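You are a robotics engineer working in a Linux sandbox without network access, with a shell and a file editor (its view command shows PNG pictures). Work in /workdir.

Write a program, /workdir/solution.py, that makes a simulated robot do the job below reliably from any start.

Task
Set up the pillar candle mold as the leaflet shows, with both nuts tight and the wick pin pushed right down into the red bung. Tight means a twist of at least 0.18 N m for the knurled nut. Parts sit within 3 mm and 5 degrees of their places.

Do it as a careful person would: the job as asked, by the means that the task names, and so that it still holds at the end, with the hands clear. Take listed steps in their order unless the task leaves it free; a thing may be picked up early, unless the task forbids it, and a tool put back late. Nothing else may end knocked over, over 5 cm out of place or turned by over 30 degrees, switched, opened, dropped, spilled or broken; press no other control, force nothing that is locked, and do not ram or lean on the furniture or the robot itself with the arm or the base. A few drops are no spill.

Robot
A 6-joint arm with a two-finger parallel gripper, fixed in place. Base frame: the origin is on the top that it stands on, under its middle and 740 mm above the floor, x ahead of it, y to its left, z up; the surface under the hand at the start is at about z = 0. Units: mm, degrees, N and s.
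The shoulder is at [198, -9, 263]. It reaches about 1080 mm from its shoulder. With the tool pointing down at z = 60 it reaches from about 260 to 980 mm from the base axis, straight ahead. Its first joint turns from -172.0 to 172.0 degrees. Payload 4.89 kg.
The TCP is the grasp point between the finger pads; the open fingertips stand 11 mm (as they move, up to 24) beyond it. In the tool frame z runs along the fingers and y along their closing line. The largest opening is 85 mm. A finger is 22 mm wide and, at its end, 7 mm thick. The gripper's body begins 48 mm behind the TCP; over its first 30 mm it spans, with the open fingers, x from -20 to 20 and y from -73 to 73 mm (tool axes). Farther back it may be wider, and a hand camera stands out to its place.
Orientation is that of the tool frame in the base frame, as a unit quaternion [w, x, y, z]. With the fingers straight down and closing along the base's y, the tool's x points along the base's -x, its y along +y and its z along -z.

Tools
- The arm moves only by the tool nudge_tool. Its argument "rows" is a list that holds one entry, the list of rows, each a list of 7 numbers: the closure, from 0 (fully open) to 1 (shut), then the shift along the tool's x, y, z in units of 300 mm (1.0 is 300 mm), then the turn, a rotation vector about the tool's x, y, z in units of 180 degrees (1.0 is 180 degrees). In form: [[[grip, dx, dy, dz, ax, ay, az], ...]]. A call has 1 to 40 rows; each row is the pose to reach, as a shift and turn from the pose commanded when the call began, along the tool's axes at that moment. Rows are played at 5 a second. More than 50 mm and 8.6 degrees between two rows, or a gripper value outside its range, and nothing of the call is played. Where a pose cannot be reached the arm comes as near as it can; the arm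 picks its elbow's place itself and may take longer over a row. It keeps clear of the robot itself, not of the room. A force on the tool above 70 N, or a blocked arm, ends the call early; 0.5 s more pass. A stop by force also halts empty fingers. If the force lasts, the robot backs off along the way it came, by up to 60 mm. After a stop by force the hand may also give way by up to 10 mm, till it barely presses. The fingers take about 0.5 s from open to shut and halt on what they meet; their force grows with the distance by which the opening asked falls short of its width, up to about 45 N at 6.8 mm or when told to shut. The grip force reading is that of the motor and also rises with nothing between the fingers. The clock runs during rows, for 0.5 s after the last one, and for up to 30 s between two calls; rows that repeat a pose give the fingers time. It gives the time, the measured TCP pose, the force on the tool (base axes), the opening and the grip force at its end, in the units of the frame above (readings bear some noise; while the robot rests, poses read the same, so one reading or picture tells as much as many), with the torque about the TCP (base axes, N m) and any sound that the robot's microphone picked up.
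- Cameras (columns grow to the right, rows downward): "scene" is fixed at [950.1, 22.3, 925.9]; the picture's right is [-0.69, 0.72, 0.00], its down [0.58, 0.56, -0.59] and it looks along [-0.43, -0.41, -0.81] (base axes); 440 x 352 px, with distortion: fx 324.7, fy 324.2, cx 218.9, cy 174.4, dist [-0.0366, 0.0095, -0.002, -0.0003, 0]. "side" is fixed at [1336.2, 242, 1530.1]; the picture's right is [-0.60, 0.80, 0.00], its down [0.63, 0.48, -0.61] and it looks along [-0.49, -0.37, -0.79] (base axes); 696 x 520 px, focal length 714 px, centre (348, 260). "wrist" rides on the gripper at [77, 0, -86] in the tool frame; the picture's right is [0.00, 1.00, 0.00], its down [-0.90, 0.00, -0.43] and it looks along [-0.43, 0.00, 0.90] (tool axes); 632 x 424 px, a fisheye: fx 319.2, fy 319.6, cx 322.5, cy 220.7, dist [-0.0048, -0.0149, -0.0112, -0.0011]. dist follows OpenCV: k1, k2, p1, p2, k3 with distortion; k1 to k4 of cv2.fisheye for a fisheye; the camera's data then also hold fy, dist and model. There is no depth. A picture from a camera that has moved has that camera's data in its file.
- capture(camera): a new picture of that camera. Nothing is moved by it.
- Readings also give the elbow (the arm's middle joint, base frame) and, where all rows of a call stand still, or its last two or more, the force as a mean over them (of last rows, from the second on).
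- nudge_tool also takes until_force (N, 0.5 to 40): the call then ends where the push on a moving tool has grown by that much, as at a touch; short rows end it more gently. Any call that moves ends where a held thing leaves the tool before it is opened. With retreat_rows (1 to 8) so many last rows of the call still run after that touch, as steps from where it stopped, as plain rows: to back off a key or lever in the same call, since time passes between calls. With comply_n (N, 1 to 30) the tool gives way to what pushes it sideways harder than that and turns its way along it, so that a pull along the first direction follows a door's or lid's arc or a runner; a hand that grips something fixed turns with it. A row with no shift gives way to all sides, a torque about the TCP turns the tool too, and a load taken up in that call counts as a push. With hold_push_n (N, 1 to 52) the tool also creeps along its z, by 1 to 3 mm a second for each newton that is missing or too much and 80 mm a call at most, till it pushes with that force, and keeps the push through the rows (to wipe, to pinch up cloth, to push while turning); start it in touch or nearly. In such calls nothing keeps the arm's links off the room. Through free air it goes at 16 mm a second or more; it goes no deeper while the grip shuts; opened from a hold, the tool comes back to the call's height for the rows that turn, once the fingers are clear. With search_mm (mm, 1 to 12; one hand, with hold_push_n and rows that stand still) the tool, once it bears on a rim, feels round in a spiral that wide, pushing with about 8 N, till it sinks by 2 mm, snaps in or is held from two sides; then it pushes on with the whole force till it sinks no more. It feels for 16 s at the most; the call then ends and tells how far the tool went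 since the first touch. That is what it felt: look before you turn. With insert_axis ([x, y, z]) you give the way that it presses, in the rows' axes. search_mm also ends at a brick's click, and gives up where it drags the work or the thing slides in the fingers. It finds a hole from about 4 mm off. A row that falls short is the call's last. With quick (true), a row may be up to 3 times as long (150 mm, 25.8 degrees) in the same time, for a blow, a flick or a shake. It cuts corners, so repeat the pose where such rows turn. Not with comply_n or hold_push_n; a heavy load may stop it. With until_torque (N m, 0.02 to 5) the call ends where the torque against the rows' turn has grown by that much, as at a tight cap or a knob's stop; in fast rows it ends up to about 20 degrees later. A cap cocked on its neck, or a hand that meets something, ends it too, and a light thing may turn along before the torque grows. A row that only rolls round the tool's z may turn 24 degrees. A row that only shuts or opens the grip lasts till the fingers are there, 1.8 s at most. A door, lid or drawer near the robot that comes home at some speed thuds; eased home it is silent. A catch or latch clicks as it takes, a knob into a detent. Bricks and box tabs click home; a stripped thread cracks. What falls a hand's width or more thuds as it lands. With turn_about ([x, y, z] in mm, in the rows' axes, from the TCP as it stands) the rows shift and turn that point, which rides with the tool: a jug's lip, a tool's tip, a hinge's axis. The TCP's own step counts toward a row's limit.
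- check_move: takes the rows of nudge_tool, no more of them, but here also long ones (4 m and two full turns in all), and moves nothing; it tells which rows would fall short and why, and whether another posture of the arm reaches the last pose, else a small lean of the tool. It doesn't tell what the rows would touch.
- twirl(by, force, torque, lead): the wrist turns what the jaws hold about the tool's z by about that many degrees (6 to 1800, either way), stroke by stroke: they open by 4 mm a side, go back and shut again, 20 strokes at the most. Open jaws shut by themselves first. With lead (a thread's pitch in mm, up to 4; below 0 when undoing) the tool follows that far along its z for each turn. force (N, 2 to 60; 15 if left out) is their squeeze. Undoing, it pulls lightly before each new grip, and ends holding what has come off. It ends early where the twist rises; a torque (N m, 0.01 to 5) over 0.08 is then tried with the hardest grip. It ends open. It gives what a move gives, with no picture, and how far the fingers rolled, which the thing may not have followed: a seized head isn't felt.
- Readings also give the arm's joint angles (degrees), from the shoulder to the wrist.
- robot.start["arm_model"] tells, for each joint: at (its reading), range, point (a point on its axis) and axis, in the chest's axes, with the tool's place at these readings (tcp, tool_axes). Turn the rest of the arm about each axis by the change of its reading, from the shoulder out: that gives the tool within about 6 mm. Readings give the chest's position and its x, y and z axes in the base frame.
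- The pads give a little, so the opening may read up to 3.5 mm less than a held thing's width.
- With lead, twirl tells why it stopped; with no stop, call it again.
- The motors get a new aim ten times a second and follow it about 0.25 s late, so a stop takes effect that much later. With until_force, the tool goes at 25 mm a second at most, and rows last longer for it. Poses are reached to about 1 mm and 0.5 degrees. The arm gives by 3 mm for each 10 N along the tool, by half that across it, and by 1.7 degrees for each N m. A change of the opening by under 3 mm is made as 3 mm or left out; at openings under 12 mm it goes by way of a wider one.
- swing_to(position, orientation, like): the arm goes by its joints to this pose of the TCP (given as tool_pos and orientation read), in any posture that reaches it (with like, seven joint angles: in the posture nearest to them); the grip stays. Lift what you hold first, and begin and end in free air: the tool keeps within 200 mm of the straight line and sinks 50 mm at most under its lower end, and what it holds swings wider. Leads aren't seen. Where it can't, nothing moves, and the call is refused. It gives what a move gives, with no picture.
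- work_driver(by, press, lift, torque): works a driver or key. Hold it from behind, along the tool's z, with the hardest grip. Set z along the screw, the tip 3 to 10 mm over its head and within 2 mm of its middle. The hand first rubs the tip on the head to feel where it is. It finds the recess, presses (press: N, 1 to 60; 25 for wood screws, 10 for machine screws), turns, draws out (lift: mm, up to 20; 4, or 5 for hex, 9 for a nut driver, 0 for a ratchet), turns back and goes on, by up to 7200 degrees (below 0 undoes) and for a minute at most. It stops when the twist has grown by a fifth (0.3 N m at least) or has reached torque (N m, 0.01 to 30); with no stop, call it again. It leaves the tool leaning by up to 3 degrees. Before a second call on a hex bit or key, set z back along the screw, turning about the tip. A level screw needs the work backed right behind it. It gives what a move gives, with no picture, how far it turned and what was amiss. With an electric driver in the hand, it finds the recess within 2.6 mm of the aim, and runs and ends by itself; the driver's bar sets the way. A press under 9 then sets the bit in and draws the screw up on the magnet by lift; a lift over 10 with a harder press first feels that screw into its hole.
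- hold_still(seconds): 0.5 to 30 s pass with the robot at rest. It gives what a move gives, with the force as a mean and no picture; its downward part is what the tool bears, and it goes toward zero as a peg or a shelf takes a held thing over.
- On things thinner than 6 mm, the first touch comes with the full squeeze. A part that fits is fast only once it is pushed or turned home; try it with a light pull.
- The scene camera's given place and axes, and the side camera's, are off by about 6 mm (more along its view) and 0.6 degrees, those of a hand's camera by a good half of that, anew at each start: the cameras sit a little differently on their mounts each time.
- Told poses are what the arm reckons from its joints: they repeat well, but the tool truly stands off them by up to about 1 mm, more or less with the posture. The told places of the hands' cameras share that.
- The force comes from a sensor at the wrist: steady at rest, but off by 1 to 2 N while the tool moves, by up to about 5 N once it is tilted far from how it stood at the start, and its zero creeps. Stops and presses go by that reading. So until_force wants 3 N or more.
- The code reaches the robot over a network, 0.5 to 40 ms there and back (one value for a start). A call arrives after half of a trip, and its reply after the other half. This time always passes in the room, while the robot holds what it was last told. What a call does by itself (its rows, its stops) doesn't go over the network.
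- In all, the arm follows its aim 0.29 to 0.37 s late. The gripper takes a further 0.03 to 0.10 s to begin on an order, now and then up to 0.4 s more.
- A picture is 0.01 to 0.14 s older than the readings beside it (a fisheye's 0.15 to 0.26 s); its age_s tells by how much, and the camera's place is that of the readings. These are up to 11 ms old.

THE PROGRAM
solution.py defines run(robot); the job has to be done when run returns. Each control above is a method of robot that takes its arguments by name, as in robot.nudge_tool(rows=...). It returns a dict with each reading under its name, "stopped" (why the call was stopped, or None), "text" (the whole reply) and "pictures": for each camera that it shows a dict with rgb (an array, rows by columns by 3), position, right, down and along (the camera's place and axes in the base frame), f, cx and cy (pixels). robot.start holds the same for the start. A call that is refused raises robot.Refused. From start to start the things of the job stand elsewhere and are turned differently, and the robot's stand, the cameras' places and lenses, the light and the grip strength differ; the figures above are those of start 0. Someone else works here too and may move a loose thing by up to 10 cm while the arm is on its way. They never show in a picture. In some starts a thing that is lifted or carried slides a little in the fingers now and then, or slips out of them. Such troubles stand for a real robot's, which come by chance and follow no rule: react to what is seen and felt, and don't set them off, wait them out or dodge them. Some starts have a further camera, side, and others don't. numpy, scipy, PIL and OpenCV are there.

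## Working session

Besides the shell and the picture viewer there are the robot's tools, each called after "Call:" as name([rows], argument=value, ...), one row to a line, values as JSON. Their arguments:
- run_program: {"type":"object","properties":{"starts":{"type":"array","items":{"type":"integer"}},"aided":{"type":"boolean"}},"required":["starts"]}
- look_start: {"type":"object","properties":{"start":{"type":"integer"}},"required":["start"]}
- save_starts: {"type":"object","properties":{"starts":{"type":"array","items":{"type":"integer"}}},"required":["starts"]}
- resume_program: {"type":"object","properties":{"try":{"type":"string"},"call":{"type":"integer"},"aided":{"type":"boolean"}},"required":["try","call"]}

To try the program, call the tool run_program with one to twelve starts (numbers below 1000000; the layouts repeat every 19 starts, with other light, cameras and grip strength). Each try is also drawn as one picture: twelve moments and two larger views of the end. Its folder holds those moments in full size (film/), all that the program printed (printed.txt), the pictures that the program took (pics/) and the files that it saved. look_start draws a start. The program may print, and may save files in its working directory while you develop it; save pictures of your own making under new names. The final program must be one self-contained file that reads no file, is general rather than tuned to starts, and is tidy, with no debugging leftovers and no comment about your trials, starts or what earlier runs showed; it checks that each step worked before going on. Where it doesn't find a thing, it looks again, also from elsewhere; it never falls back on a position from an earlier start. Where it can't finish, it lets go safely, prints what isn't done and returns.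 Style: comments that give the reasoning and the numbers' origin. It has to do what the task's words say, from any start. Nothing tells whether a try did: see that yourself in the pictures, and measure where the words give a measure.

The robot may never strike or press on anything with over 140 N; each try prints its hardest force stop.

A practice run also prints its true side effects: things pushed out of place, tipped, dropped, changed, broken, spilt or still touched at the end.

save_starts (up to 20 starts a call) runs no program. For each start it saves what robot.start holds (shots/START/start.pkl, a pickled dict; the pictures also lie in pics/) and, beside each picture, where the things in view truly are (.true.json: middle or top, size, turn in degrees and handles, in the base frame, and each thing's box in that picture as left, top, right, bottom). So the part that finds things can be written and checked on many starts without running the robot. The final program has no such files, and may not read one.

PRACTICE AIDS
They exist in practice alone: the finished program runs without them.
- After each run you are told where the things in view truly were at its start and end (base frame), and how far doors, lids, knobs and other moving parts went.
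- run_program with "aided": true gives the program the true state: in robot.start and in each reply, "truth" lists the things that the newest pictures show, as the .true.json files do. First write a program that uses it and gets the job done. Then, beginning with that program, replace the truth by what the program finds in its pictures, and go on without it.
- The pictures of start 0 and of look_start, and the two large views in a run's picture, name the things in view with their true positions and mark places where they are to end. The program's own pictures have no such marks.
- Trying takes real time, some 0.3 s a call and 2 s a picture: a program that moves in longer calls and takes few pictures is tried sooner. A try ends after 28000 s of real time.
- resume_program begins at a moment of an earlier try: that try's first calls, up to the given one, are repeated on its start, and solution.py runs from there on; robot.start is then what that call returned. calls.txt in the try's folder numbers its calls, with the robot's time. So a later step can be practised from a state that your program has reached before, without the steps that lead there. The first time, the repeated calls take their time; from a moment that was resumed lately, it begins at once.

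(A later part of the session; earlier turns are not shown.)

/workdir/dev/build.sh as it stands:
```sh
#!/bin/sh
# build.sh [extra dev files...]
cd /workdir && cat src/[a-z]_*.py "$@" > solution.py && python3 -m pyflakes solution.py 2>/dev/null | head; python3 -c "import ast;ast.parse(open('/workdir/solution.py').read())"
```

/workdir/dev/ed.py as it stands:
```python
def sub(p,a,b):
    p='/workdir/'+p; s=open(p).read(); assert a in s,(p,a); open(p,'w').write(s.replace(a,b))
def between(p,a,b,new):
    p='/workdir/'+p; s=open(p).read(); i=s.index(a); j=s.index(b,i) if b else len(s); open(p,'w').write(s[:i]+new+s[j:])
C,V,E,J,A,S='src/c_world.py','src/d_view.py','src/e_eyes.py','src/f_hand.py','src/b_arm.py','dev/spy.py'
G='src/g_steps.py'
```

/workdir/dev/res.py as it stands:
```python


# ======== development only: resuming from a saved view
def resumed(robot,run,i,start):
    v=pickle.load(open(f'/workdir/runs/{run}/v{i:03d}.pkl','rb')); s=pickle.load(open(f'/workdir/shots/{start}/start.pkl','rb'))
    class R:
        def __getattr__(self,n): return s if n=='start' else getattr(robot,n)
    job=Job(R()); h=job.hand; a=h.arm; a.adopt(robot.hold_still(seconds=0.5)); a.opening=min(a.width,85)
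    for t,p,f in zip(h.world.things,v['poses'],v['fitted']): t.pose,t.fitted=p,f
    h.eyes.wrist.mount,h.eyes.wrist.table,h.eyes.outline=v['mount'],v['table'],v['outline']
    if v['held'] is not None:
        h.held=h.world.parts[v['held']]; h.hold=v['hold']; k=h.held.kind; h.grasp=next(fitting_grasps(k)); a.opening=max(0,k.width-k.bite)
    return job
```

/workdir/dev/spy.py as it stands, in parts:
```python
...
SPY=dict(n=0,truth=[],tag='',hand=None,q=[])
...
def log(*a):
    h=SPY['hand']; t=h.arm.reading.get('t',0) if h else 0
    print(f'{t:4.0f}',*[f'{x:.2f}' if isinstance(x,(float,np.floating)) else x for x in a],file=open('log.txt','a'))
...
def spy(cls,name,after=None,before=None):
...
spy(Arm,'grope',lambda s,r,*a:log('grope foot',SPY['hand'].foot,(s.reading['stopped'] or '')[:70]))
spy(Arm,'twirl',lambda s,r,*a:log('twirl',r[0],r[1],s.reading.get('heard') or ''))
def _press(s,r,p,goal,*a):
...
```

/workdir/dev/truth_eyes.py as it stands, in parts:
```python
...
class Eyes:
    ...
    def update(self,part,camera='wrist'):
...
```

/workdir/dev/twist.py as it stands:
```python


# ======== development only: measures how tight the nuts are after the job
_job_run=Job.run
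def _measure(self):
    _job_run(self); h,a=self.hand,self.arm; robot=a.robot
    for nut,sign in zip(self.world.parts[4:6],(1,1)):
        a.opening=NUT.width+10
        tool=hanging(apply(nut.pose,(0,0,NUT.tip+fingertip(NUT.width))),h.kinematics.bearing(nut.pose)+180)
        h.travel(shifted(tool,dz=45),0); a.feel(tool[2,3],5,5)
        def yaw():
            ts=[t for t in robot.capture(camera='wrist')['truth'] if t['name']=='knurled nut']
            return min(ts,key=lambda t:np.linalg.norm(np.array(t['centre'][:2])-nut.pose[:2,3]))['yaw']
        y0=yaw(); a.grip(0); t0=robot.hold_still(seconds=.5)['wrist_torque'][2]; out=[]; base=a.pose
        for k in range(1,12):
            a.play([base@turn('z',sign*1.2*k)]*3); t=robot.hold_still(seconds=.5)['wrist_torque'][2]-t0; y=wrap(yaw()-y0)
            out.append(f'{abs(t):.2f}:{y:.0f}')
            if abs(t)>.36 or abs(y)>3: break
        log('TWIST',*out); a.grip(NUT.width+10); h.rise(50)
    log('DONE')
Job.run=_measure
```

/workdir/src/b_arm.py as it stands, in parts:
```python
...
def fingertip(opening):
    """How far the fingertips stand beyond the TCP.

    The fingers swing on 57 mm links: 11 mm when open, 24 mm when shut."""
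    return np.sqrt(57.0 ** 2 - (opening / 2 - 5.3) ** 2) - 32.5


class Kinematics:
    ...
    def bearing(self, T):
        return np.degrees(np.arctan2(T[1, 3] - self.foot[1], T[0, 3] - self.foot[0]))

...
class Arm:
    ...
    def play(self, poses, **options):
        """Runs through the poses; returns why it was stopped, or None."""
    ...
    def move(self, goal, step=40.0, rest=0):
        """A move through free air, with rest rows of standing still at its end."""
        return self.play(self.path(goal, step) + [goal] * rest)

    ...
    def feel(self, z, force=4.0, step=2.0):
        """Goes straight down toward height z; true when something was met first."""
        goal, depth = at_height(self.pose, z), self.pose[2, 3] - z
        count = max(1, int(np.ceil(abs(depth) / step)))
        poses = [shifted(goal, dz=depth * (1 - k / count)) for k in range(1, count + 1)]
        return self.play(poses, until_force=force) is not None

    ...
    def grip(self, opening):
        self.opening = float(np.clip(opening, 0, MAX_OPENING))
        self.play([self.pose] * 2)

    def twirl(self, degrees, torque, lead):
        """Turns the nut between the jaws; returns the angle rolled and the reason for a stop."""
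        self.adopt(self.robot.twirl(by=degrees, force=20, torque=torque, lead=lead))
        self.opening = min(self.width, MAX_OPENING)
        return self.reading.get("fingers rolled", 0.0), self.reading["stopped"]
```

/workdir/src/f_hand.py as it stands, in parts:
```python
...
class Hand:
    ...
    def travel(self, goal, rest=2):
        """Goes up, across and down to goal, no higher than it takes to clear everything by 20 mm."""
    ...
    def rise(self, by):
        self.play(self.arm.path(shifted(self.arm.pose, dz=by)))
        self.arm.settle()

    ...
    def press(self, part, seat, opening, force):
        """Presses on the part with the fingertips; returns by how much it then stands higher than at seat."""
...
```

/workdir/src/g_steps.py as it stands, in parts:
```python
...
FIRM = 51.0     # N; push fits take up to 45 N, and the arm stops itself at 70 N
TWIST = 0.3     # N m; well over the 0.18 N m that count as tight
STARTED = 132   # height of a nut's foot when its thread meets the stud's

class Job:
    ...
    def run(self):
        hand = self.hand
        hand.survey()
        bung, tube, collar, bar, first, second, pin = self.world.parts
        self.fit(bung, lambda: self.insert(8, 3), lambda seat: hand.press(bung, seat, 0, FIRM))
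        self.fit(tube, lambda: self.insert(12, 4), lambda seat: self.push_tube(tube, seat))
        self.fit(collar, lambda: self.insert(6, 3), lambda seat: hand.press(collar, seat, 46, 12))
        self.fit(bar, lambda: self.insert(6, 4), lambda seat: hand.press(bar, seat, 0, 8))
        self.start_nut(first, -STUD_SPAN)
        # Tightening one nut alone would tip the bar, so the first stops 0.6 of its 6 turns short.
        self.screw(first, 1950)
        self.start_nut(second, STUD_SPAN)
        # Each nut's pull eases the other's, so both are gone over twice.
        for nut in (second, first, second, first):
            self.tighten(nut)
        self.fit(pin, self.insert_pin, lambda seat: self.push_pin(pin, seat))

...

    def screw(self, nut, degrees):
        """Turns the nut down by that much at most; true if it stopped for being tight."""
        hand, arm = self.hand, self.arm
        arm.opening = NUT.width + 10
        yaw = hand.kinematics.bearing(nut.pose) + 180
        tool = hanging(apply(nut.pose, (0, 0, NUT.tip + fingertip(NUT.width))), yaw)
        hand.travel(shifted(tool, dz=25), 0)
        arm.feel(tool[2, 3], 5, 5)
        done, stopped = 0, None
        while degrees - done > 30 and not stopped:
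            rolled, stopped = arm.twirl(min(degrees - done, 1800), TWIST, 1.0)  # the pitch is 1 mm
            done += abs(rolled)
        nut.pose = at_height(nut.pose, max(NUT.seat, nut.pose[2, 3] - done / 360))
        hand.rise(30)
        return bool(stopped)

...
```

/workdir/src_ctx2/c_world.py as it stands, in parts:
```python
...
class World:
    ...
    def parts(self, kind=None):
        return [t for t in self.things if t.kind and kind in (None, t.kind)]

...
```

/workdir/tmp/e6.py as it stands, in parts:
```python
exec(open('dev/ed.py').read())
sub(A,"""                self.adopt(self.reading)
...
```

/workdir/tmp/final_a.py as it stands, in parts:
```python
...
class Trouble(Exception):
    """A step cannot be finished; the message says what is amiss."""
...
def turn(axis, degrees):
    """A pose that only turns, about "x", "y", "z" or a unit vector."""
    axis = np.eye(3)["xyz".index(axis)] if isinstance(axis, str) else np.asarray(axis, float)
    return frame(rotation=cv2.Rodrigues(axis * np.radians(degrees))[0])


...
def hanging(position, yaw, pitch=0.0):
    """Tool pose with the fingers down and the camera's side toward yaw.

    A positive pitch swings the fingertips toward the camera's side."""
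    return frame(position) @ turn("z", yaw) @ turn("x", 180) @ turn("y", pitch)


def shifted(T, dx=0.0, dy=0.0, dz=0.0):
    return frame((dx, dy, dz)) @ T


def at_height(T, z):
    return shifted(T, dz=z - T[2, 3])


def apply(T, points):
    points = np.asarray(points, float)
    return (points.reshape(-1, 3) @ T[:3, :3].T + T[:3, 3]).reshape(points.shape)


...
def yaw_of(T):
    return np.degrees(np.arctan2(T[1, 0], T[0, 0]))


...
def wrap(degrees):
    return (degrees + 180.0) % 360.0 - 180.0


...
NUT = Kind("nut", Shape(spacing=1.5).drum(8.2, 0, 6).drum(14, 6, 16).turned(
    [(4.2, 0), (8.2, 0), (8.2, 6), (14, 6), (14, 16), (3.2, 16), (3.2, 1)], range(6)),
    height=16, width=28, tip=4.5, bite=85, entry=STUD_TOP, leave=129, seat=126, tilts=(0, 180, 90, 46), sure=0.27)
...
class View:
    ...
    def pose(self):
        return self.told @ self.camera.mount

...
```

Call:
run_program(starts=[1998,1999,2000,2001,2002,2003,2004,2005,2006], aided=true)

```text
start 1998: the program ran to its end; ended at 811 s after 408 calls; force stops 0; side effects: none; picture: runs/045_start1998/film.png
truly, at the start (base frame, mm): silicone bung middle [743.0, -201.0, 9.0], turned 111.0 degrees; clear mold tube middle [500.0, -300.0, 45.0], turned 6.0 degrees; pouring collar middle [730.0, -304.0, 11.0], turned -133.0 degrees; clamp bar middle [569.0, -90.0, 5.0], turned -21.0 degrees; wick pin middle [401.0, -315.0, 73.0], turned 180.0 degrees; knurled nut middle [387.0, -240.0, 8.0], turned 112.0 degrees; knurled nut middle [335.0, -283.0, 8.0], turned 140.0 degrees
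truly, at the end (base frame, mm): silicone bung middle [600.0, -234.0, 17.0], turned 76.0 degrees; clear mold tube middle [600.0, -234.0, 57.0], turned 56.0 degrees; pouring collar middle [599.0, -234.0, 105.0], turned -153.0 degrees; clamp bar middle [599.0, -235.0, 121.0], turned 0.0 degrees; wick pin middle [600.0, -234.0, 81.0], turned -170.0 degrees; knurled nut middle [656.0, -234.0, 134.0], turned -57.0 degrees; knurled nut middle [544.0, -234.0, 134.0], turned -148.0 degrees; leaflet middle [580.0, -524.0, 133.0], turned 179.0 degrees

start 1999: the program ran to its end; ended at 1013 s after 731 calls; force stops 0; side effects: none; picture: runs/045_start1999/film.png
truly, at the start (base frame, mm): silicone bung middle [295.0, -351.0, 9.0], turned -97.0 degrees; clear mold tube middle [159.0, -659.0, 45.0], turned 43.0 degrees; pouring collar middle [190.0, -420.0, 11.0], turned -62.0 degrees; clamp bar middle [414.0, -782.0, 5.0], turned 89.0 degrees; wick pin middle [365.0, -749.0, 73.0], turned -90.0 degrees; knurled nut middle [286.0, -708.0, 8.0], turned -56.0 degrees; knurled nut middle [277.0, -919.0, 8.0], turned -128.0 degrees
truly, at the end (base frame, mm): silicone bung middle [283.0, -549.0, 17.0], turned 114.0 degrees; clear mold tube middle [283.0, -550.0, 57.0], turned 47.0 degrees; pouring collar middle [283.0, -550.0, 105.0], turned -66.0 degrees; clamp bar middle [283.0, -550.0, 121.0], turned 90.0 degrees; wick pin middle [284.0, -550.0, 81.0], turned -102.0 degrees; knurled nut middle [284.0, -494.0, 134.0], turned -10.0 degrees; knurled nut middle [284.0, -606.0, 134.0], turned 157.0 degrees; leaflet middle [566.0, -613.0, 133.0], turned -93.0 degrees

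start 2000: the program ran to its end; ended at 830 s after 424 calls; force stops 0; side effects: none; picture: runs/045_start2000/film.png
truly, at the start (base frame, mm): silicone bung middle [508.0, -227.0, 9.0], turned 178.0 degrees; clear mold tube middle [588.0, -313.0, 45.0], turned 100.0 degrees; pouring collar middle [722.0, -308.0, 11.0], turned -160.0 degrees; clamp bar middle [167.0, -261.0, 5.0], turned 53.0 degrees; wick pin middle [201.0, -415.0, 73.0], turned 180.0 degrees; knurled nut middle [291.0, -243.0, 8.0], turned 33.0 degrees; knurled nut middle [270.0, -369.0, 8.0], turned -172.0 degrees; leaflet middle [399.0, -555.0, 133.0], turned -180.0 degrees
truly, at the end (base frame, mm): silicone bung middle [400.0, -334.0, 17.0], turned 163.0 degrees; clear mold tube middle [400.0, -334.0, 57.0], turned 99.0 degrees; pouring collar middle [400.0, -334.0, 105.0], turned 174.0 degrees; clamp bar middle [400.0, -334.0, 121.0], turned 180.0 degrees; wick pin middle [400.0, -334.0, 81.0], turned -155.0 degrees; knurled nut middle [344.0, -334.0, 134.0], turned -36.0 degrees; knurled nut middle [456.0, -334.0, 134.0], turned -39.0 degrees; leaflet middle [399.0, -555.0, 133.0], turned -180.0 degrees

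start 2001: the program ran to its end; ended at 825 s after 382 calls; force stops 0; side effects: none; picture: runs/045_start2001/film.png
truly, at the start (base frame, mm): silicone bung middle [427.0, -218.0, 9.0], turned -89.0 degrees; clear mold tube middle [627.0, -164.0, 45.0], turned 141.0 degrees; pouring collar middle [525.0, -298.0, 11.0], turned -179.0 degrees; clamp bar middle [657.0, -436.0, 5.0], turned 163.0 degrees; wick pin middle [788.0, -343.0, 73.0], turned -45.0 degrees; knurled nut middle [665.0, -335.0, 8.0], turned -165.0 degrees; knurled nut middle [826.0, -542.0, 8.0], turned -7.0 degrees
truly, at the end (base frame, mm): silicone bung middle [590.0, -259.0, 17.0], turned -149.0 degrees; clear mold tube middle [590.0, -259.0, 57.0], turned 121.0 degrees; pouring collar middle [591.0, -259.0, 105.0], turned 121.0 degrees; clamp bar middle [590.0, -258.0, 121.0], turned 135.0 degrees; wick pin middle [590.0, -258.0, 81.0], turned -41.0 degrees; knurled nut middle [629.0, -298.0, 134.0], turned -91.0 degrees; knurled nut middle [550.0, -219.0, 134.0], turned 85.0 degrees; leaflet middle [750.0, -56.0, 133.0], turned -50.0 degrees

start 2002: the program ran to its end; ended at 883 s after 445 calls; force stops 0; side effects: none; picture: runs/045_start2002/film.png
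truly, at the start (base frame, mm): silicone bung middle [684.0, -245.0, 9.0], turned 20.0 degrees; clear mold tube middle [863.0, -401.0, 45.0], turned -29.0 degrees; pouring collar middle [813.0, -237.0, 11.0], turned -134.0 degrees; clamp bar middle [582.0, -164.0, 5.0], turned 174.0 degrees; wick pin middle [401.0, -415.0, 73.0], turned 180.0 degrees; knurled nut middle [451.0, -345.0, 8.0], turned -95.0 degrees; knurled nut middle [318.0, -395.0, 8.0], turned -162.0 degrees; leaflet middle [536.0, -581.0, 133.0], turned 169.0 degrees; short cream pillar candle middle [33.0, -652.0, 30.0], turned 165.0 degrees
truly, at the end (base frame, mm): silicone bung middle [600.0, -335.0, 17.0], turned -5.0 degrees; clear mold tube middle [600.0, -335.0, 57.0], turned -24.0 degrees; pouring collar middle [600.0, -335.0, 105.0], turned -154.0 degrees; clamp bar middle [600.0, -334.0, 121.0], turned 179.0 degrees; wick pin middle [600.0, -334.0, 81.0], turned -161.0 degrees; knurled nut middle [544.0, -334.0, 134.0], turned 149.0 degrees; knurled nut middle [656.0, -334.0, 134.0], turned -104.0 degrees; leaflet middle [536.0, -581.0, 133.0], turned 169.0 degrees

start 2003: the program ran to its end; ended at 794 s after 371 calls; force stops 0; side effects: none; picture: runs/045_start2003/film.png
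truly, at the start (base frame, mm): silicone bung middle [738.0, -127.0, 9.0], turned 61.0 degrees; clear mold tube middle [513.0, -216.0, 45.0], turned -158.0 degrees; pouring collar middle [849.0, -133.0, 11.0], turned -50.0 degrees; clamp bar middle [307.0, -220.0, 5.0], turned -158.0 degrees; wick pin middle [351.0, -365.0, 73.0], turned 180.0 degrees; knurled nut middle [413.0, -233.0, 8.0], turned 105.0 degrees; knurled nut middle [244.0, -297.0, 8.0], turned 156.0 degrees
truly, at the end (base frame, mm): silicone bung middle [550.0, -283.0, 17.0], turned 25.0 degrees; clear mold tube middle [549.0, -283.0, 57.0], turned -130.0 degrees; pouring collar middle [549.0, -283.0, 105.0], turned -69.0 degrees; clamp bar middle [549.0, -284.0, 121.0], turned -180.0 degrees; wick pin middle [550.0, -284.0, 81.0], turned -161.0 degrees; knurled nut middle [606.0, -284.0, 134.0], turned 153.0 degrees; knurled nut middle [494.0, -284.0, 134.0], turned 134.0 degrees; leaflet middle [669.0, -479.0, 133.0], turned 171.0 degrees

start 2004: the program ran to its end; ended at 859 s after 398 calls; force stops 0; side effects: none; picture: runs/045_start2004/film.png
truly, at the start (base frame, mm): silicone bung middle [733.0, -187.0, 9.0], turned 103.0 degrees; clear mold tube middle [563.0, -408.0, 45.0], turned 167.0 degrees; pouring collar middle [768.0, -300.0, 11.0], turned 173.0 degrees; clamp bar middle [557.0, -217.0, 5.0], turned 154.0 degrees; wick pin middle [401.0, -415.0, 73.0], turned 180.0 degrees; knurled nut middle [433.0, -219.0, 8.0], turned 145.0 degrees; knurled nut middle [412.0, -318.0, 8.0], turned -175.0 degrees
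truly, at the end (base frame, mm): silicone bung middle [600.0, -334.0, 17.0], turned 168.0 degrees; clear mold tube middle [600.0, -334.0, 57.0], turned 176.0 degrees; pouring collar middle [600.0, -334.0, 105.0], turned 162.0 degrees; clamp bar middle [599.0, -334.0, 121.0], turned 180.0 degrees; wick pin middle [600.0, -334.0, 81.0], turned -160.0 degrees; knurled nut middle [544.0, -334.0, 134.0], turned 78.0 degrees; knurled nut middle [656.0, -334.0, 134.0], turned -102.0 degrees; leaflet middle [525.0, -611.0, 133.0], turned 177.0 degrees

start 2005: the program ran to its end; ended at 823 s after 411 calls; force stops 0; side effects: none; picture: runs/045_start2005/film.png
truly, at the start (base frame, mm): silicone bung middle [342.0, -412.0, 9.0], turned 90.0 degrees; clear mold tube middle [344.0, -228.0, 45.0], turned -28.0 degrees; pouring collar middle [590.0, -255.0, 11.0], turned 158.0 degrees; clamp bar middle [421.0, -515.0, 5.0], turned -51.0 degrees; wick pin middle [717.0, -413.0, 73.0], turned -45.0 degrees; knurled nut middle [683.0, -366.0, 8.0], turned -144.0 degrees; knurled nut middle [679.0, -574.0, 8.0], turned -9.0 degrees; leaflet middle [709.0, -113.0, 133.0], turned -43.0 degrees
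truly, at the end (base frame, mm): silicone bung middle [519.0, -330.0, 17.0], turned 155.0 degrees; clear mold tube middle [519.0, -330.0, 57.0], turned -18.0 degrees; pouring collar middle [519.0, -329.0, 105.0], turned -143.0 degrees; clamp bar middle [519.0, -329.0, 121.0], turned -45.0 degrees; wick pin middle [519.0, -330.0, 81.0], turned -45.0 degrees; knurled nut middle [479.0, -290.0, 134.0], turned -105.0 degrees; knurled nut middle [559.0, -369.0, 134.0], turned -68.0 degrees; leaflet middle [709.0, -113.0, 133.0], turned -43.0 degrees

start 2006: the program ran to its end; ended at 780 s after 395 calls; force stops 0; side effects: none; picture: runs/045_start2006/film.png
truly, at the start (base frame, mm): silicone bung middle [739.0, -335.0, 9.0], turned 14.0 degrees; clear mold tube middle [643.0, -324.0, 45.0], turned 90.0 degrees; pouring collar middle [533.0, -182.0, 11.0], turned -61.0 degrees; clamp bar middle [336.0, -210.0, 5.0], turned 163.0 degrees; wick pin middle [301.0, -415.0, 73.0], turned 180.0 degrees; knurled nut middle [232.0, -290.0, 8.0], turned 69.0 degrees; knurled nut middle [137.0, -346.0, 8.0], turned 23.0 degrees; leaflet middle [475.0, -601.0, 133.0], turned -173.0 degrees; short cream pillar candle middle [-67.0, -652.0, 30.0], turned 165.0 degrees
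truly, at the end (base frame, mm): silicone bung middle [500.0, -333.0, 17.0], turned 20.0 degrees; clear mold tube middle [500.0, -333.0, 57.0], turned 93.0 degrees; pouring collar middle [500.0, -333.0, 105.0], turned -71.0 degrees; clamp bar middle [499.0, -333.0, 121.0], turned 180.0 degrees; wick pin middle [500.0, -333.0, 81.0], turned -149.0 degrees; knurled nut middle [556.0, -334.0, 134.0], turned -170.0 degrees; knurled nut middle [444.0, -334.0, 134.0], turned 5.0 degrees; leaflet middle [475.0, -601.0, 133.0], turned -173.0 degrees
```

```bash
cd /workdir; N=6 python3 dev/summ.py '045*'; grep -H TWIST runs/045*/log.txt | cut -c6-150
```

```text
045_start1998 DONE 810
     197 follow bar True v26 q=0.00,0.71 moved 54.4 err[1. 0.3 0. ] tilt0/0
     698 in_hand pin v52 q= w 16.00 d [-0.6 0. -0. ] 0.00 err[-2.7 -0.8 0.4] tilt1/0
     705 lower pin True foot 121.36
     710 lower pin True foot 125.57
     717 lower pin False foot 110.87
045_start1999 DONE 1012
     56 RAISE play Slipped the bung was lost or caught on the way stopped in row 14: the held thing left the tool; the commanded pose is no
     86 !examine bung True v14 q=0.82 rough [ 451.4 -517.8 7.6] 180 q 0.82 0.88 err[-0. 1.2 0. ] tilt180/180 1.9s
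     117 in_hand bung v17 q= w 50.80 d [-0.4 0. 0.4] 0.00 err[-0.6 0. -0.4] tilt180/180
     136 !set_down [ 396.3 -313.1 43.1] 56
     164 !examine bung True v22 q=0.81 rough [ 380.3 -323.2 10.4] 0 q 0.81 0.88 err[-0.4 0.9 0. ] tilt0/0 2.2s
     224 follow bar False v29 q=0.18,0.03 moved 0.0 err[-0.5 1.4 0. ] tilt0/0
045_start2000 DONE 828
     200 plan bar (10.0, 36.0, 'lean', 8, 8) 1.1s
     223 in_hand bar v28 q= w 22.00 d [-2.5 0. 1.8] -3.50 err[-0.1 -0.1 -0.9] tilt4/3
     276 grope foot 131.68 stopped in row 10: it sank and bears again, or is held from two sides;
     449 grope foot 131.68 stopped in row 10: it sank and bears again, or is held from two sides;
     730 lower pin True foot 120.75
     734 lower pin True foot 125.54
045_start2001 DONE 824
     101 follow tube True v14 q=0.00,0.32 moved 58.2 err[0.9 0.8 0. ] tilt0/0
     266 in_hand nut v36 q= w 27.20 d [ 2.8 0. -2.2] 4.40 err[ 0.6 0.1 -1.8] tilt0/4
     269 in_hand nut v37 q= w 27.20 d [-0.1 0. 0. ] -0.00 err[ 0.9 -0.3 -2.1] tilt4/0
     279 grope foot 133.07 stopped in row 10: it sank and bears again, or is held from two sides;
     745 lower pin True foot 123.26
     749 lower pin True foot 126.30
045_start2002 DONE 882
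     51 follow bung True v8 q=0.00,0.74 moved 53.0 err[-1.1 0.3 0. ] tilt0/0
     183 RAISE play Slipped the collar was lost or caught on the way stopped in row 2: the held thing left the tool; the commanded pose is
     213 !examine collar True v28 q=0.80 rough [ 812. -236.3 13.2] 0 q 0.80 0.94 err[-0.9 0.6 0. ] tilt0/0 3.5s
     486 grope foot 133.16 stopped in row 10: it sank and bears again, or is held from two sides;
     774 lower pin True foot 120.37
     778 lower pin True foot 125.47
045_start2003 DONE 793
     702 lower pin True foot 122.27
     707 lower pin True foot 125.69
     714 lower pin False foot 111.57
045_start2004 DONE 858
     105 follow tube True v14 q=0.00,0.24 moved 55.4 err[ 0.5 -3. 0. ] tilt0/0
     752 lower pin True foot 121.05
     756 lower pin True foot 125.65
     763 lower pin False foot 109.95
045_start2005 DONE 822
     6 plate v0 q=0.23
     172 follow nut False v20 q=0.00,0.00 moved 0.0 err[ 2. -1.4 0. ] tilt0/0
     716 lower pin True foot 119.66
     720 lower pin True foot 125.16
     727 lower pin False foot 108.46
045_start2006 DONE 779
     409 grope foot 132.46 stopped in row 10: it sank and bears again, or is held from two sides;
     679 lower pin True foot 120.76
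     683 lower pin True foot 125.84
     690 lower pin False foot 108.96
045_start1998/log.txt: 781 TWIST 0.05:0 0.03:-1 0.00:-1 0.02:-1 0.04:-1 0.03:0 0.03:0 0.03:0 0.04:4
045_start1998/log.txt: 806 TWIST 0.08:1 0.02:1 0.06:2 0.11:3 0.13:3 0.13:3 0.05:4
045_start1999/log.txt: 975 TWIST 0.02:0 0.02:-1 0.02:-1 0.01:-1 0.02:-1 0.04:-1 0.12:0 0.00:7
045_start1999/log.txt:1009 TWIST 0.07:0 0.09:-1 0.02:-1 0.05:-2 0.03:-2 0.03:-2 0.04:-2 0.04:-2 0.11:-1 0.10:0 0.15:2
045_start2000/log.txt: 796 TWIST 0.09:-1 0.10:-2 0.10:-3 0.11:-3 0.10:-4
045_start2000/log.txt: 824 TWIST 0.23:0 0.15:0 0.00:1 0.12:1 0.19:1 0.19:1 0.34:1 0.53:0
045_start2001/log.txt: 806 TWIST 0.02:6
045_start2001/log.txt: 820 TWIST 0.02:-3 0.01:-7
045_start2002/log.txt: 844 TWIST 0.09:1 0.25:0 0.30:0 0.15:-1 0.16:-2 0.14:-3 0.24:-4
045_start2002/log.txt: 878 TWIST 0.07:0 0.19:0 0.13:0 0.00:0 0.01:0 0.05:0 0.03:0 0.04:0 0.07:0 0.04:0 0.07:0
045_start2003/log.txt: 770 TWIST 0.02:0 0.12:-1 0.02:-2 0.05:-3 0.03:-4
045_start2003/log.txt: 789 TWIST 0.07:-1 0.21:-2 0.09:-3 0.16:-4
045_start2004/log.txt: 818 TWIST 0.10:-1 0.11:-1 0.12:-3 0.13:-4
045_start2004/log.txt: 854 TWIST 0.07:-1 0.03:-1 0.06:-2 0.06:-2 0.02:-2 0.00:-2 0.01:-3 0.08:-3 0.07:-3 0.04:-3 0.01:-3
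045_start2005/log.txt: 791 TWIST 0.02:0 0.27:-1 0.17:-1 0.25:-2 0.08:-2 0.08:-2 0.14:-3 0.05:-3 0.06:-3 0.02:-4
045_start2005/log.txt: 818 TWIST 0.02:0 0.04:0 0.08:0 0.03:0 0.08:1 0.18:1 0.10:1 0.40:1
045_start2006/log.txt: 742 TWIST 0.00:-1 0.04:-2 0.03:-2 0.02:-3 0.02:-4
045_start2006/log.txt: 775 TWIST 0.07:0 0.08:-1 0.01:-1 0.03:-1 0.01:-1 0.02:-1 0.01:-1 0.07:-1 0.09:0 0.07:0 0.06:1
```

```bash
cd /workdir; grep twirl runs/045_start2000/log.txt runs/045_start2006/log.txt | cut -c1-260; grep -E "press (nut|pin)" runs/045_start2000/log.txt | cut -c1-80; grep -n -E " 7(6[5-9]|7[0-9]|8[0-3])\.[0-9] s" runs/045_start2000/calls.txt; ls runs/045_start2000/v*.pkl | wc -l
```

```text
runs/045_start2000/log.txt: 353 twirl 1070.00 None 
runs/045_start2000/log.txt: 416 twirl 880.00 None 
runs/045_start2000/log.txt: 525 twirl 1070.00 None 
runs/045_start2000/log.txt: 587 twirl 900.00 None 
runs/045_start2000/log.txt: 623 twirl 231.00 the twist at the wrist rose to the torque asked for 
runs/045_start2000/log.txt: 651 twirl 112.00 the twist at the wrist rose to the torque asked for 
runs/045_start2000/log.txt: 675 twirl 8.00 the twist at the wrist rose to the torque asked for 
runs/045_start2000/log.txt: 699 twirl 8.00 the twist at the wrist rose to the torque asked for 
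runs/045_start2006/log.txt: 318 twirl 1060.00 None 
runs/045_start2006/log.txt: 378 twirl 890.00 None 
runs/045_start2006/log.txt: 482 twirl 1070.00 None 
runs/045_start2006/log.txt: 542 twirl 900.00 None 
runs/045_start2006/log.txt: 577 twirl 242.00 the twist at the wrist rose to the torque asked for 
runs/045_start2006/log.txt: 604 twirl 120.00 the twist at the wrist rose to the torque asked for 
runs/045_start2006/log.txt: 627 twirl 19.00 the twist at the wrist rose to the torque asked for 
runs/045_start2006/log.txt: 650 twirl 1.00 the twist at the wrist rose to the torque asked for 
 285 press nut over -0.05 v36 err[1.1 0.4 0. ] tilt0/0
 457 press nut over -0.15 v42 err[1.1 0.3 0. ] tilt0/0
 630 press nut over -0.25 v43 err[1.1 0.3 0. ] tilt0/0
 658 press nut over 0.35 v44 err[1.1 0.4 0. ] tilt0/0
 682 press nut over -0.35 v45 err[1.1 0.3 0. ] tilt0/0
 706 press nut over 0.15 v46 err[1.1 0.4 0. ] tilt0/0
 779 press pin over -0.05 v52 err[1.1 0.4 0.5] tilt0/0
360:360 765.6 s nudge_tool
361:361 767.3 s nudge_tool
362:362 769.0 s nudge_tool
363:363 770.7 s nudge_tool
364:364 772.4 s nudge_tool
365:365 774.1 s nudge_tool
366:366 775.0 s nudge_tool
367:367 776.0 s nudge_tool
368:368 777.8 s nudge_tool
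369:369 778.7 s nudge_tool
370:370 778.7 s capture
371:371 780.3 s nudge_tool
372:372 782.8 s nudge_tool
373:373 782.9 s capture
53
```

Call:
save_starts(starts=[2000,2006])

```text
shots/2000: start.pkl, pics/000_scene.true.json, pics/000_wrist.true.json, pics/000_side.true.json
shots/2006: start.pkl, pics/000_scene.true.json, pics/000_wrist.true.json, pics/000_side.true.json
```

```bash
cd /workdir; cat > tmp/r1.py <<'EOF'

import pickle
def run(robot):
    job=resumed(robot,'045_start2000',52,2000); h=job.hand; a=h.arm
    for n,nut in enumerate(h.world.parts[4:6]):
        a.opening=NUT.width+10
        tool=hanging(apply(nut.pose,(0,0,NUT.tip+fingertip(NUT.width))),h.kinematics.bearing(nut.pose)+180)
        h.travel(shifted(tool,dz=45),0); a.feel(tool[2,3],5,5)
        def show(tag):
            r=a.reading; ts=[t for t in robot.capture(camera='wrist')['truth'] if t['name']=='knurled nut']
            t=min(ts,key=lambda t:np.linalg.norm(np.array(t['centre'][:2])-nut.pose[:2,3]))
            print(tag,'nut',t['yaw'],'tool %.1f'%yaw_of(a.measured),'Tz',r['wrist_torque'][2],'F',r['ft_force'],(r['stopped'] or '')[:40],r.get('heard') or '')
        show('open')
        if n==0:
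            a.grip(0); show('grip')
            for k in range(8):
                a.play([a.pose@turn('z',1.5*j) for j in range(1,4)]); show('roll')
            a.reading=robot.hold_still(seconds=2); show('still')
            for k in range(4):
                a.play([a.pose@turn('z',-1.5*j) for j in range(1,4)]); show('back')
        else:
            for tq in (0.1,0.18,0.3,0.3,0.45):
                a.twirl(60,tq,1.0); show(f"twirl {tq} rolled {a.reading.get('fingers rolled')}")
            print(a.reading['text'][:900])
        a.grip(NUT.width+10); h.rise(50)
EOF
dev/build.sh dev/res.py tmp/r1.py
```

```text
(no output)
```

Call:
resume_program(try="045_start2000", call=370, aided=true)

```text
start 2000: the program ran to its end; ended at 877 s after 51 calls; force stops 0; side effects: none; picture: runs/047_start2000/film.png
truly, at the start (base frame, mm): silicone bung middle [508.0, -227.0, 9.0], turned 178.0 degrees; clear mold tube middle [588.0, -313.0, 45.0], turned 100.0 degrees; pouring collar middle [722.0, -308.0, 11.0], turned -160.0 degrees; clamp bar middle [167.0, -261.0, 5.0], turned 53.0 degrees; wick pin middle [201.0, -415.0, 73.0], turned 180.0 degrees; knurled nut middle [291.0, -243.0, 8.0], turned 33.0 degrees; knurled nut middle [270.0, -369.0, 8.0], turned -172.0 degrees; leaflet middle [399.0, -555.0, 133.0], turned -180.0 degrees
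truly, at the end (base frame, mm): silicone bung middle [400.0, -334.0, 17.0], turned 163.0 degrees; clear mold tube middle [400.0, -334.0, 57.0], turned 100.0 degrees; pouring collar middle [400.0, -334.0, 105.0], turned 174.0 degrees; clamp bar middle [400.0, -334.0, 121.0], turned -180.0 degrees; wick pin middle [400.0, -334.0, 81.0], turned -155.0 degrees; knurled nut middle [344.0, -334.0, 134.0], turned -46.0 degrees; knurled nut middle [456.0, -334.0, 134.0], turned -31.0 degrees; leaflet middle [399.0, -555.0, 133.0], turned -180.0 degrees
open nut -35.0 tool 139.8 Tz 0.0 F [0.3, 0.0, -0.6]  
grip nut -35.0 tool 139.8 Tz 0.0 F [-2.0, -2.7, 1.1]  
roll nut -36.0 tool 135.6 Tz 0.13 F [-1.0, -4.2, -0.2]  
roll nut -37.0 tool 131.2 Tz 0.07 F [-1.5, -3.4, 1.4]  
roll nut -37.0 tool 126.5 Tz -0.01 F [-1.7, -2.0, -0.6]  
roll nut -37.0 tool 122.3 Tz 0.07 F [-2.9, -2.3, -0.4]  
roll nut -40.0 tool 117.7 Tz 0.12 F [-2.5, -1.9, 0.1]  
roll nut -45.0 tool 113.4 Tz 0.21 F [-3.0, -2.1, -0.4]  
roll nut -49.0 tool 108.8 Tz 0.16 F [-2.8, -3.4, -0.8]  
roll nut -53.0 tool 104.5 Tz 0.2 F [-2.2, -1.5, -0.3]  
still nut -54.0 tool 104.2 Tz 0.05 F [-1.6, -1.3, -0.7]  
back nut -50.0 tool 108.0 Tz -0.15 F [-2.2, -1.9, -0.4]  
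back nut -45.0 tool 112.7 Tz -0.16 F [-0.5, -5.4, -0.4]  
back nut -41.0 tool 117.0 Tz -0.15 F [-2.9, -1.6, 0.9]  
back nut -36.0 tool 121.5 Tz -0.16 F [-2.5, -1.6, 1.0]  
open nut -36.0 tool 130.3 Tz 0.0 F [0.5, -0.6, -0.4]  
twirl 0.1 rolled 8.0 nut -38.0 tool 121.0 Tz -0.02 F [0.1, 0.6, -0.3] the twist at the wrist rose to the torqu 
twirl 0.18 rolled 0.0 nut -39.0 tool 119.7 Tz -0.01 F [0.0, -0.2, -0.4] the twist at the wrist rose to the torqu 
twirl 0.3 rolled 0.0 nut -41.0 tool 116.7 Tz 0.0 F [0.3, 0.2, -0.1] the twist at the wrist rose to the torqu 
twirl 0.3 rolled 0.0 nut -43.0 tool 115.0 Tz -0.02 F [-0.1, 0.1, -0.4] the twist at the wrist rose to the torqu 
twirl 0.45 rolled 0.0 nut -46.0 tool 111.6 Tz 0.0 F [0.2, 0.5, -0.3] the twist at the wrist rose to the torqu 
t: 873.9
tool_pos: [344.3, -335.3, 154.6]
orientation: [-0.003, 0.562, 0.827, 0.004]
ft_force: [0.2, 0.5, -0.3]
mean force: [0.17, 0.46, -0.31]
wrist_torque: [-0.09, 0.01, 0.0]
grip_width: 39.2
grasp_force: 0.1
joint angles: [-67.6, 7.3, 0.0, 129.9, 136.7, 89.8, 0.8]
elbow: [87.0, -47.1, 684.8]
chest position: [0.1, 0.1, 263.2]
chest axes: [[1.0, 0.0, 0.0], [0.0, 1.0, 0.0], [0.0, 0.0, 1.0]]
fingers rolled: 0.0
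strokes: 2
stopped: the twist at the wrist rose to the torque asked for
```

```bash
cd /workdir; cat > tmp/r1.py <<'EOF'

import pickle
def run(robot):
    job=resumed(robot,'045_start2000',52,2000); h=job.hand; a=h.arm
    nut=h.world.parts[4]
    a.opening=NUT.width+10
    tool=hanging(apply(nut.pose,(0,0,NUT.tip+fingertip(NUT.width))),h.kinematics.bearing(nut.pose)+180)
    h.travel(shifted(tool,dz=45),0); a.feel(tool[2,3],5,5)
    def yaw():
        ts=[t for t in robot.capture(camera='wrist')['truth'] if t['name']=='knurled nut']
        return min(ts,key=lambda t:np.linalg.norm(np.array(t['centre'][:2])-nut.pose[:2,3]))['yaw']
    y0=yaw(); total=0
    def note():
        nonlocal y0,total
        y=yaw(); total-=wrap(y-y0); y0=y; return total
    a.grip(0)
    for sign,n in ((-1,14),(1,24)):
        out=[]
        for k in range(n):
            if sign>0 and k in(12,): 
                a.grip(38); a.move(a.pose@turn('z',-90)); a.grip(0)
            a.play([a.pose@turn('z',sign*3*j) for j in range(1,4)]); r=a.reading
            out.append(f"{note():.0f}:{r['wrist_torque'][2]:.2f}{r.get('heard') or ''}")
        print(sign,*out)
    a.grip(NUT.width+10); h.rise(50)
EOF
dev/build.sh dev/res.py tmp/r1.py
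```

```text
(no output)
```

Call:
resume_program(try="045_start2000", call=370, aided=true)

```text
start 2000: the program ran to its end; ended at 848 s after 87 calls; force stops 0; side effects: none; picture: runs/048_start2000/film.png
truly, at the start (base frame, mm): silicone bung middle [508.0, -227.0, 9.0], turned 178.0 degrees; clear mold tube middle [588.0, -313.0, 45.0], turned 100.0 degrees; pouring collar middle [722.0, -308.0, 11.0], turned -160.0 degrees; clamp bar middle [167.0, -261.0, 5.0], turned 53.0 degrees; wick pin middle [201.0, -415.0, 73.0], turned 180.0 degrees; knurled nut middle [291.0, -243.0, 8.0], turned 33.0 degrees; knurled nut middle [270.0, -369.0, 8.0], turned -172.0 degrees; leaflet middle [399.0, -555.0, 133.0], turned -180.0 degrees
truly, at the end (base frame, mm): silicone bung middle [400.0, -334.0, 17.0], turned 163.0 degrees; clear mold tube middle [400.0, -334.0, 57.0], turned 99.0 degrees; pouring collar middle [400.0, -334.0, 105.0], turned 173.0 degrees; clamp bar middle [400.0, -334.0, 121.0], turned 180.0 degrees; wick pin middle [400.0, -334.0, 81.0], turned -155.0 degrees; knurled nut middle [344.0, -334.0, 134.0], turned -35.0 degrees; knurled nut middle [456.0, -334.0, 134.0], turned -105.0 degrees; leaflet middle [399.0, -555.0, 133.0], turned -180.0 degrees
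-1 -8:-0.11 -18:-0.12 -27:-0.10 -36:-0.10 -44:-0.09 -54:-0.06 -63:-0.07 -72:-0.05 -81:-0.05 -90:-0.05 -99:-0.07 -108:-0.05 -117:-0.07 -126:-0.05
1 -117:0.03 -108:0.04 -99:0.04 -90:0.04 -82:0.03 -72:0.07 -63:0.09 -54:0.09 -46:0.09 -37:0.10 -28:0.13 -19:0.11 -11:0.12 -11:0.01 -8:0.15 1:0.18 10:0.11 19:0.24 27:0.28 35:0.35 44:0.33 53:0.42 61:0.53 69:0.54
```

```bash
cd /workdir; python3 - <<'EOF'
s=open('tmp/r1.py').read()
s=s.replace("for sign,n in ((-1,14),(1,24)):","for sign,n in ((1,30),):").replace("k in(12,)","k in(10,20)")
open('tmp/r1.py','w').write(s)
EOF
dev/build.sh dev/res.py tmp/r1.py; ls tmp/*leaf* pics 2>/dev/null | head; python3 - <<'EOF'
import cv2
im=cv2.imread('/workdir/runs/040_start1000/pics/'+sorted(f for f in __import__('os').listdir('/workdir/runs/040_start1000/pics') if f.endswith('wrist.png'))[-1]); print(im.shape)
EOF
```

```text
pics:
(424, 632, 3)
```

Call:
resume_program(try="045_start2000", call=370, aided=true)

```text
start 2000: the program ran to its end; ended at 844 s after 74 calls; force stops 0; side effects: none; picture: runs/049_start2000/film.png
truly, at the start (base frame, mm): silicone bung middle [508.0, -227.0, 9.0], turned 178.0 degrees; clear mold tube middle [588.0, -313.0, 45.0], turned 100.0 degrees; pouring collar middle [722.0, -308.0, 11.0], turned -160.0 degrees; clamp bar middle [167.0, -261.0, 5.0], turned 53.0 degrees; wick pin middle [201.0, -415.0, 73.0], turned 180.0 degrees; knurled nut middle [291.0, -243.0, 8.0], turned 33.0 degrees; knurled nut middle [270.0, -369.0, 8.0], turned -172.0 degrees; leaflet middle [399.0, -555.0, 133.0], turned -180.0 degrees
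truly, at the end (base frame, mm): silicone bung middle [400.0, -334.0, 17.0], turned 163.0 degrees; clear mold tube middle [400.0, -334.0, 57.0], turned 99.0 degrees; pouring collar middle [400.0, -334.0, 105.0], turned 174.0 degrees; clamp bar middle [400.0, -334.0, 121.0], turned 180.0 degrees; wick pin middle [400.0, -334.0, 81.0], turned -155.0 degrees; knurled nut middle [344.0, -334.0, 134.0], turned -36.0 degrees; knurled nut middle [456.0, -334.0, 134.0], turned -113.0 degrees; leaflet middle [399.0, -555.0, 133.0], turned -180.0 degrees
1 1:0.07 2:0.09 10:0.21 18:0.21 27:0.29 35:0.36 44:0.33 53:0.41 61:0.52 69:0.54 77:0.59 79:0.46 79:0.31 78:0.18 78:0.02 79:0.64 79:0.40 79:0.34 78:0.14 78:-0.01 79:0.65 79:0.46 79:0.34 78:0.19 78:0.01 79:0.62 79:0.48 79:0.32 78:0.17 78:-0.02
```

```bash
cd /workdir; cat > tmp/e7.py <<'EOF'
exec(open('dev/ed.py').read())
sub(A,'''        return self.reading.get("fingers rolled", 0.0), self.reading["stopped"]
''','''        return self.reading.get("fingers rolled", 0.0), self.reading["stopped"]

    def wring(self, torque):
        """Shuts the jaws and turns clockwise, by 96 degrees at most, till that torque is met; returns the most that was.

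        It goes in steps of 6 degrees and reads the wrist after each, so that only a twist which lasts is counted."""
        zero, most = self.reading["wrist_torque"][2], 0.0
        self.grip(0)
        for _ in range(16):
            stopped = self.play([self.pose @ turn("z", 3), self.pose @ turn("z", 6)])
            most = max(most, self.reading["wrist_torque"][2] - zero)
            if stopped or most >= torque:
                break
        return most
''')
sub(G,"TWIST = 0.3     # N m; well over the 0.18 N m that count as tight\n","""TIGHT = 0.18    # N m, as the task says
TWIST = 0.33    # N m; well over that, and well under the 0.6 N m at which the pads slide on a nut
""")
sub(G,"""        # Each nut's pull eases the other's, so both are gone over twice.
        for nut in (second, first, second, first):
""","""        self.run_down(second)
        self.run_down(first)
        # Each nut's pull eases the other's, so both are gone over twice.
        for nut in (second, first, second, first):
""")
between(G,"    def screw(self, nut, degrees):","def run(robot):",'''    def straddle(self, nut):
        """Lowers the open fingers round the nut, with the last joint in the middle of its range."""
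        hand, arm = self.hand, self.arm
        arm.opening = NUT.width + 10
        yaw = hand.kinematics.bearing(nut.pose) + 180
        tool = hanging(apply(nut.pose, (0, 0, NUT.tip + fingertip(NUT.width))), yaw)
        hand.travel(shifted(tool, dz=25), 0)
        arm.feel(tool[2, 3], 5, 5)

    def screw(self, nut, degrees):
        """Spins the nut down by that much at most; true if it stopped for the rising twist."""
        self.straddle(nut)
        done, stopped = 0, None
        while degrees - done > 30 and not stopped:
            rolled, stopped = self.arm.twirl(min(degrees - done, 1800), TWIST, 1.0)  # the pitch is 1 mm
            done += abs(rolled)
        nut.pose = at_height(nut.pose, max(NUT.seat, nut.pose[2, 3] - done / 360))
        self.hand.rise(30)
        return bool(stopped)

    def run_down(self, nut):
        """The twist has to rise with the nut down on the bar, and not before, as on a crossed thread."""
        if not self.screw(nut, 3600):
            raise Trouble("a nut does not run down its stud")
        nut.pose = at_height(nut.pose, NUT.seat)
        if self.hand.press(nut, nut.pose, 0, 0) > 2.5:
            raise Trouble("a nut is stuck above the bar")

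    def tighten(self, nut):
        """Spinning stops at a passing peak, when the nut holds only about half of it. The rest is done slowly."""
        for _ in range(3):
            self.straddle(nut)
            held = self.arm.wring(TWIST)
            self.arm.grip(NUT.width + 10)
            self.hand.rise(30)
            if held >= TWIST:
                return
        if held < 1.2 * TIGHT:  # weak pads may slide before TWIST
            raise Trouble("a nut does not get tight")


''')
sub(S,"spy(Arm,'twirl',","spy(Arm,'wring',lambda s,r,*a:log('wring',r,'rolled',wrap(SPY['y']-yaw_of(s.pose))),lambda s,*a:SPY.update(y=yaw_of(s.pose)))\nspy(Arm,'twirl',")
between('dev/twist.py',"        for k in range(1,12):","        log('TWIST'","""        for k in range(1,8):
            a.play([base@turn('z',6*k-3),base@turn('z',6*k)]); t=a.reading['wrist_torque'][2]; y=-wrap(yaw()-y0)
            out.append(f'{t:.2f}:{y:.0f}')
            if y>7: break
""")
EOF
python3 tmp/e7.py; dev/build.sh dev/spy.py dev/twist.py
```

```text
(no output)
```

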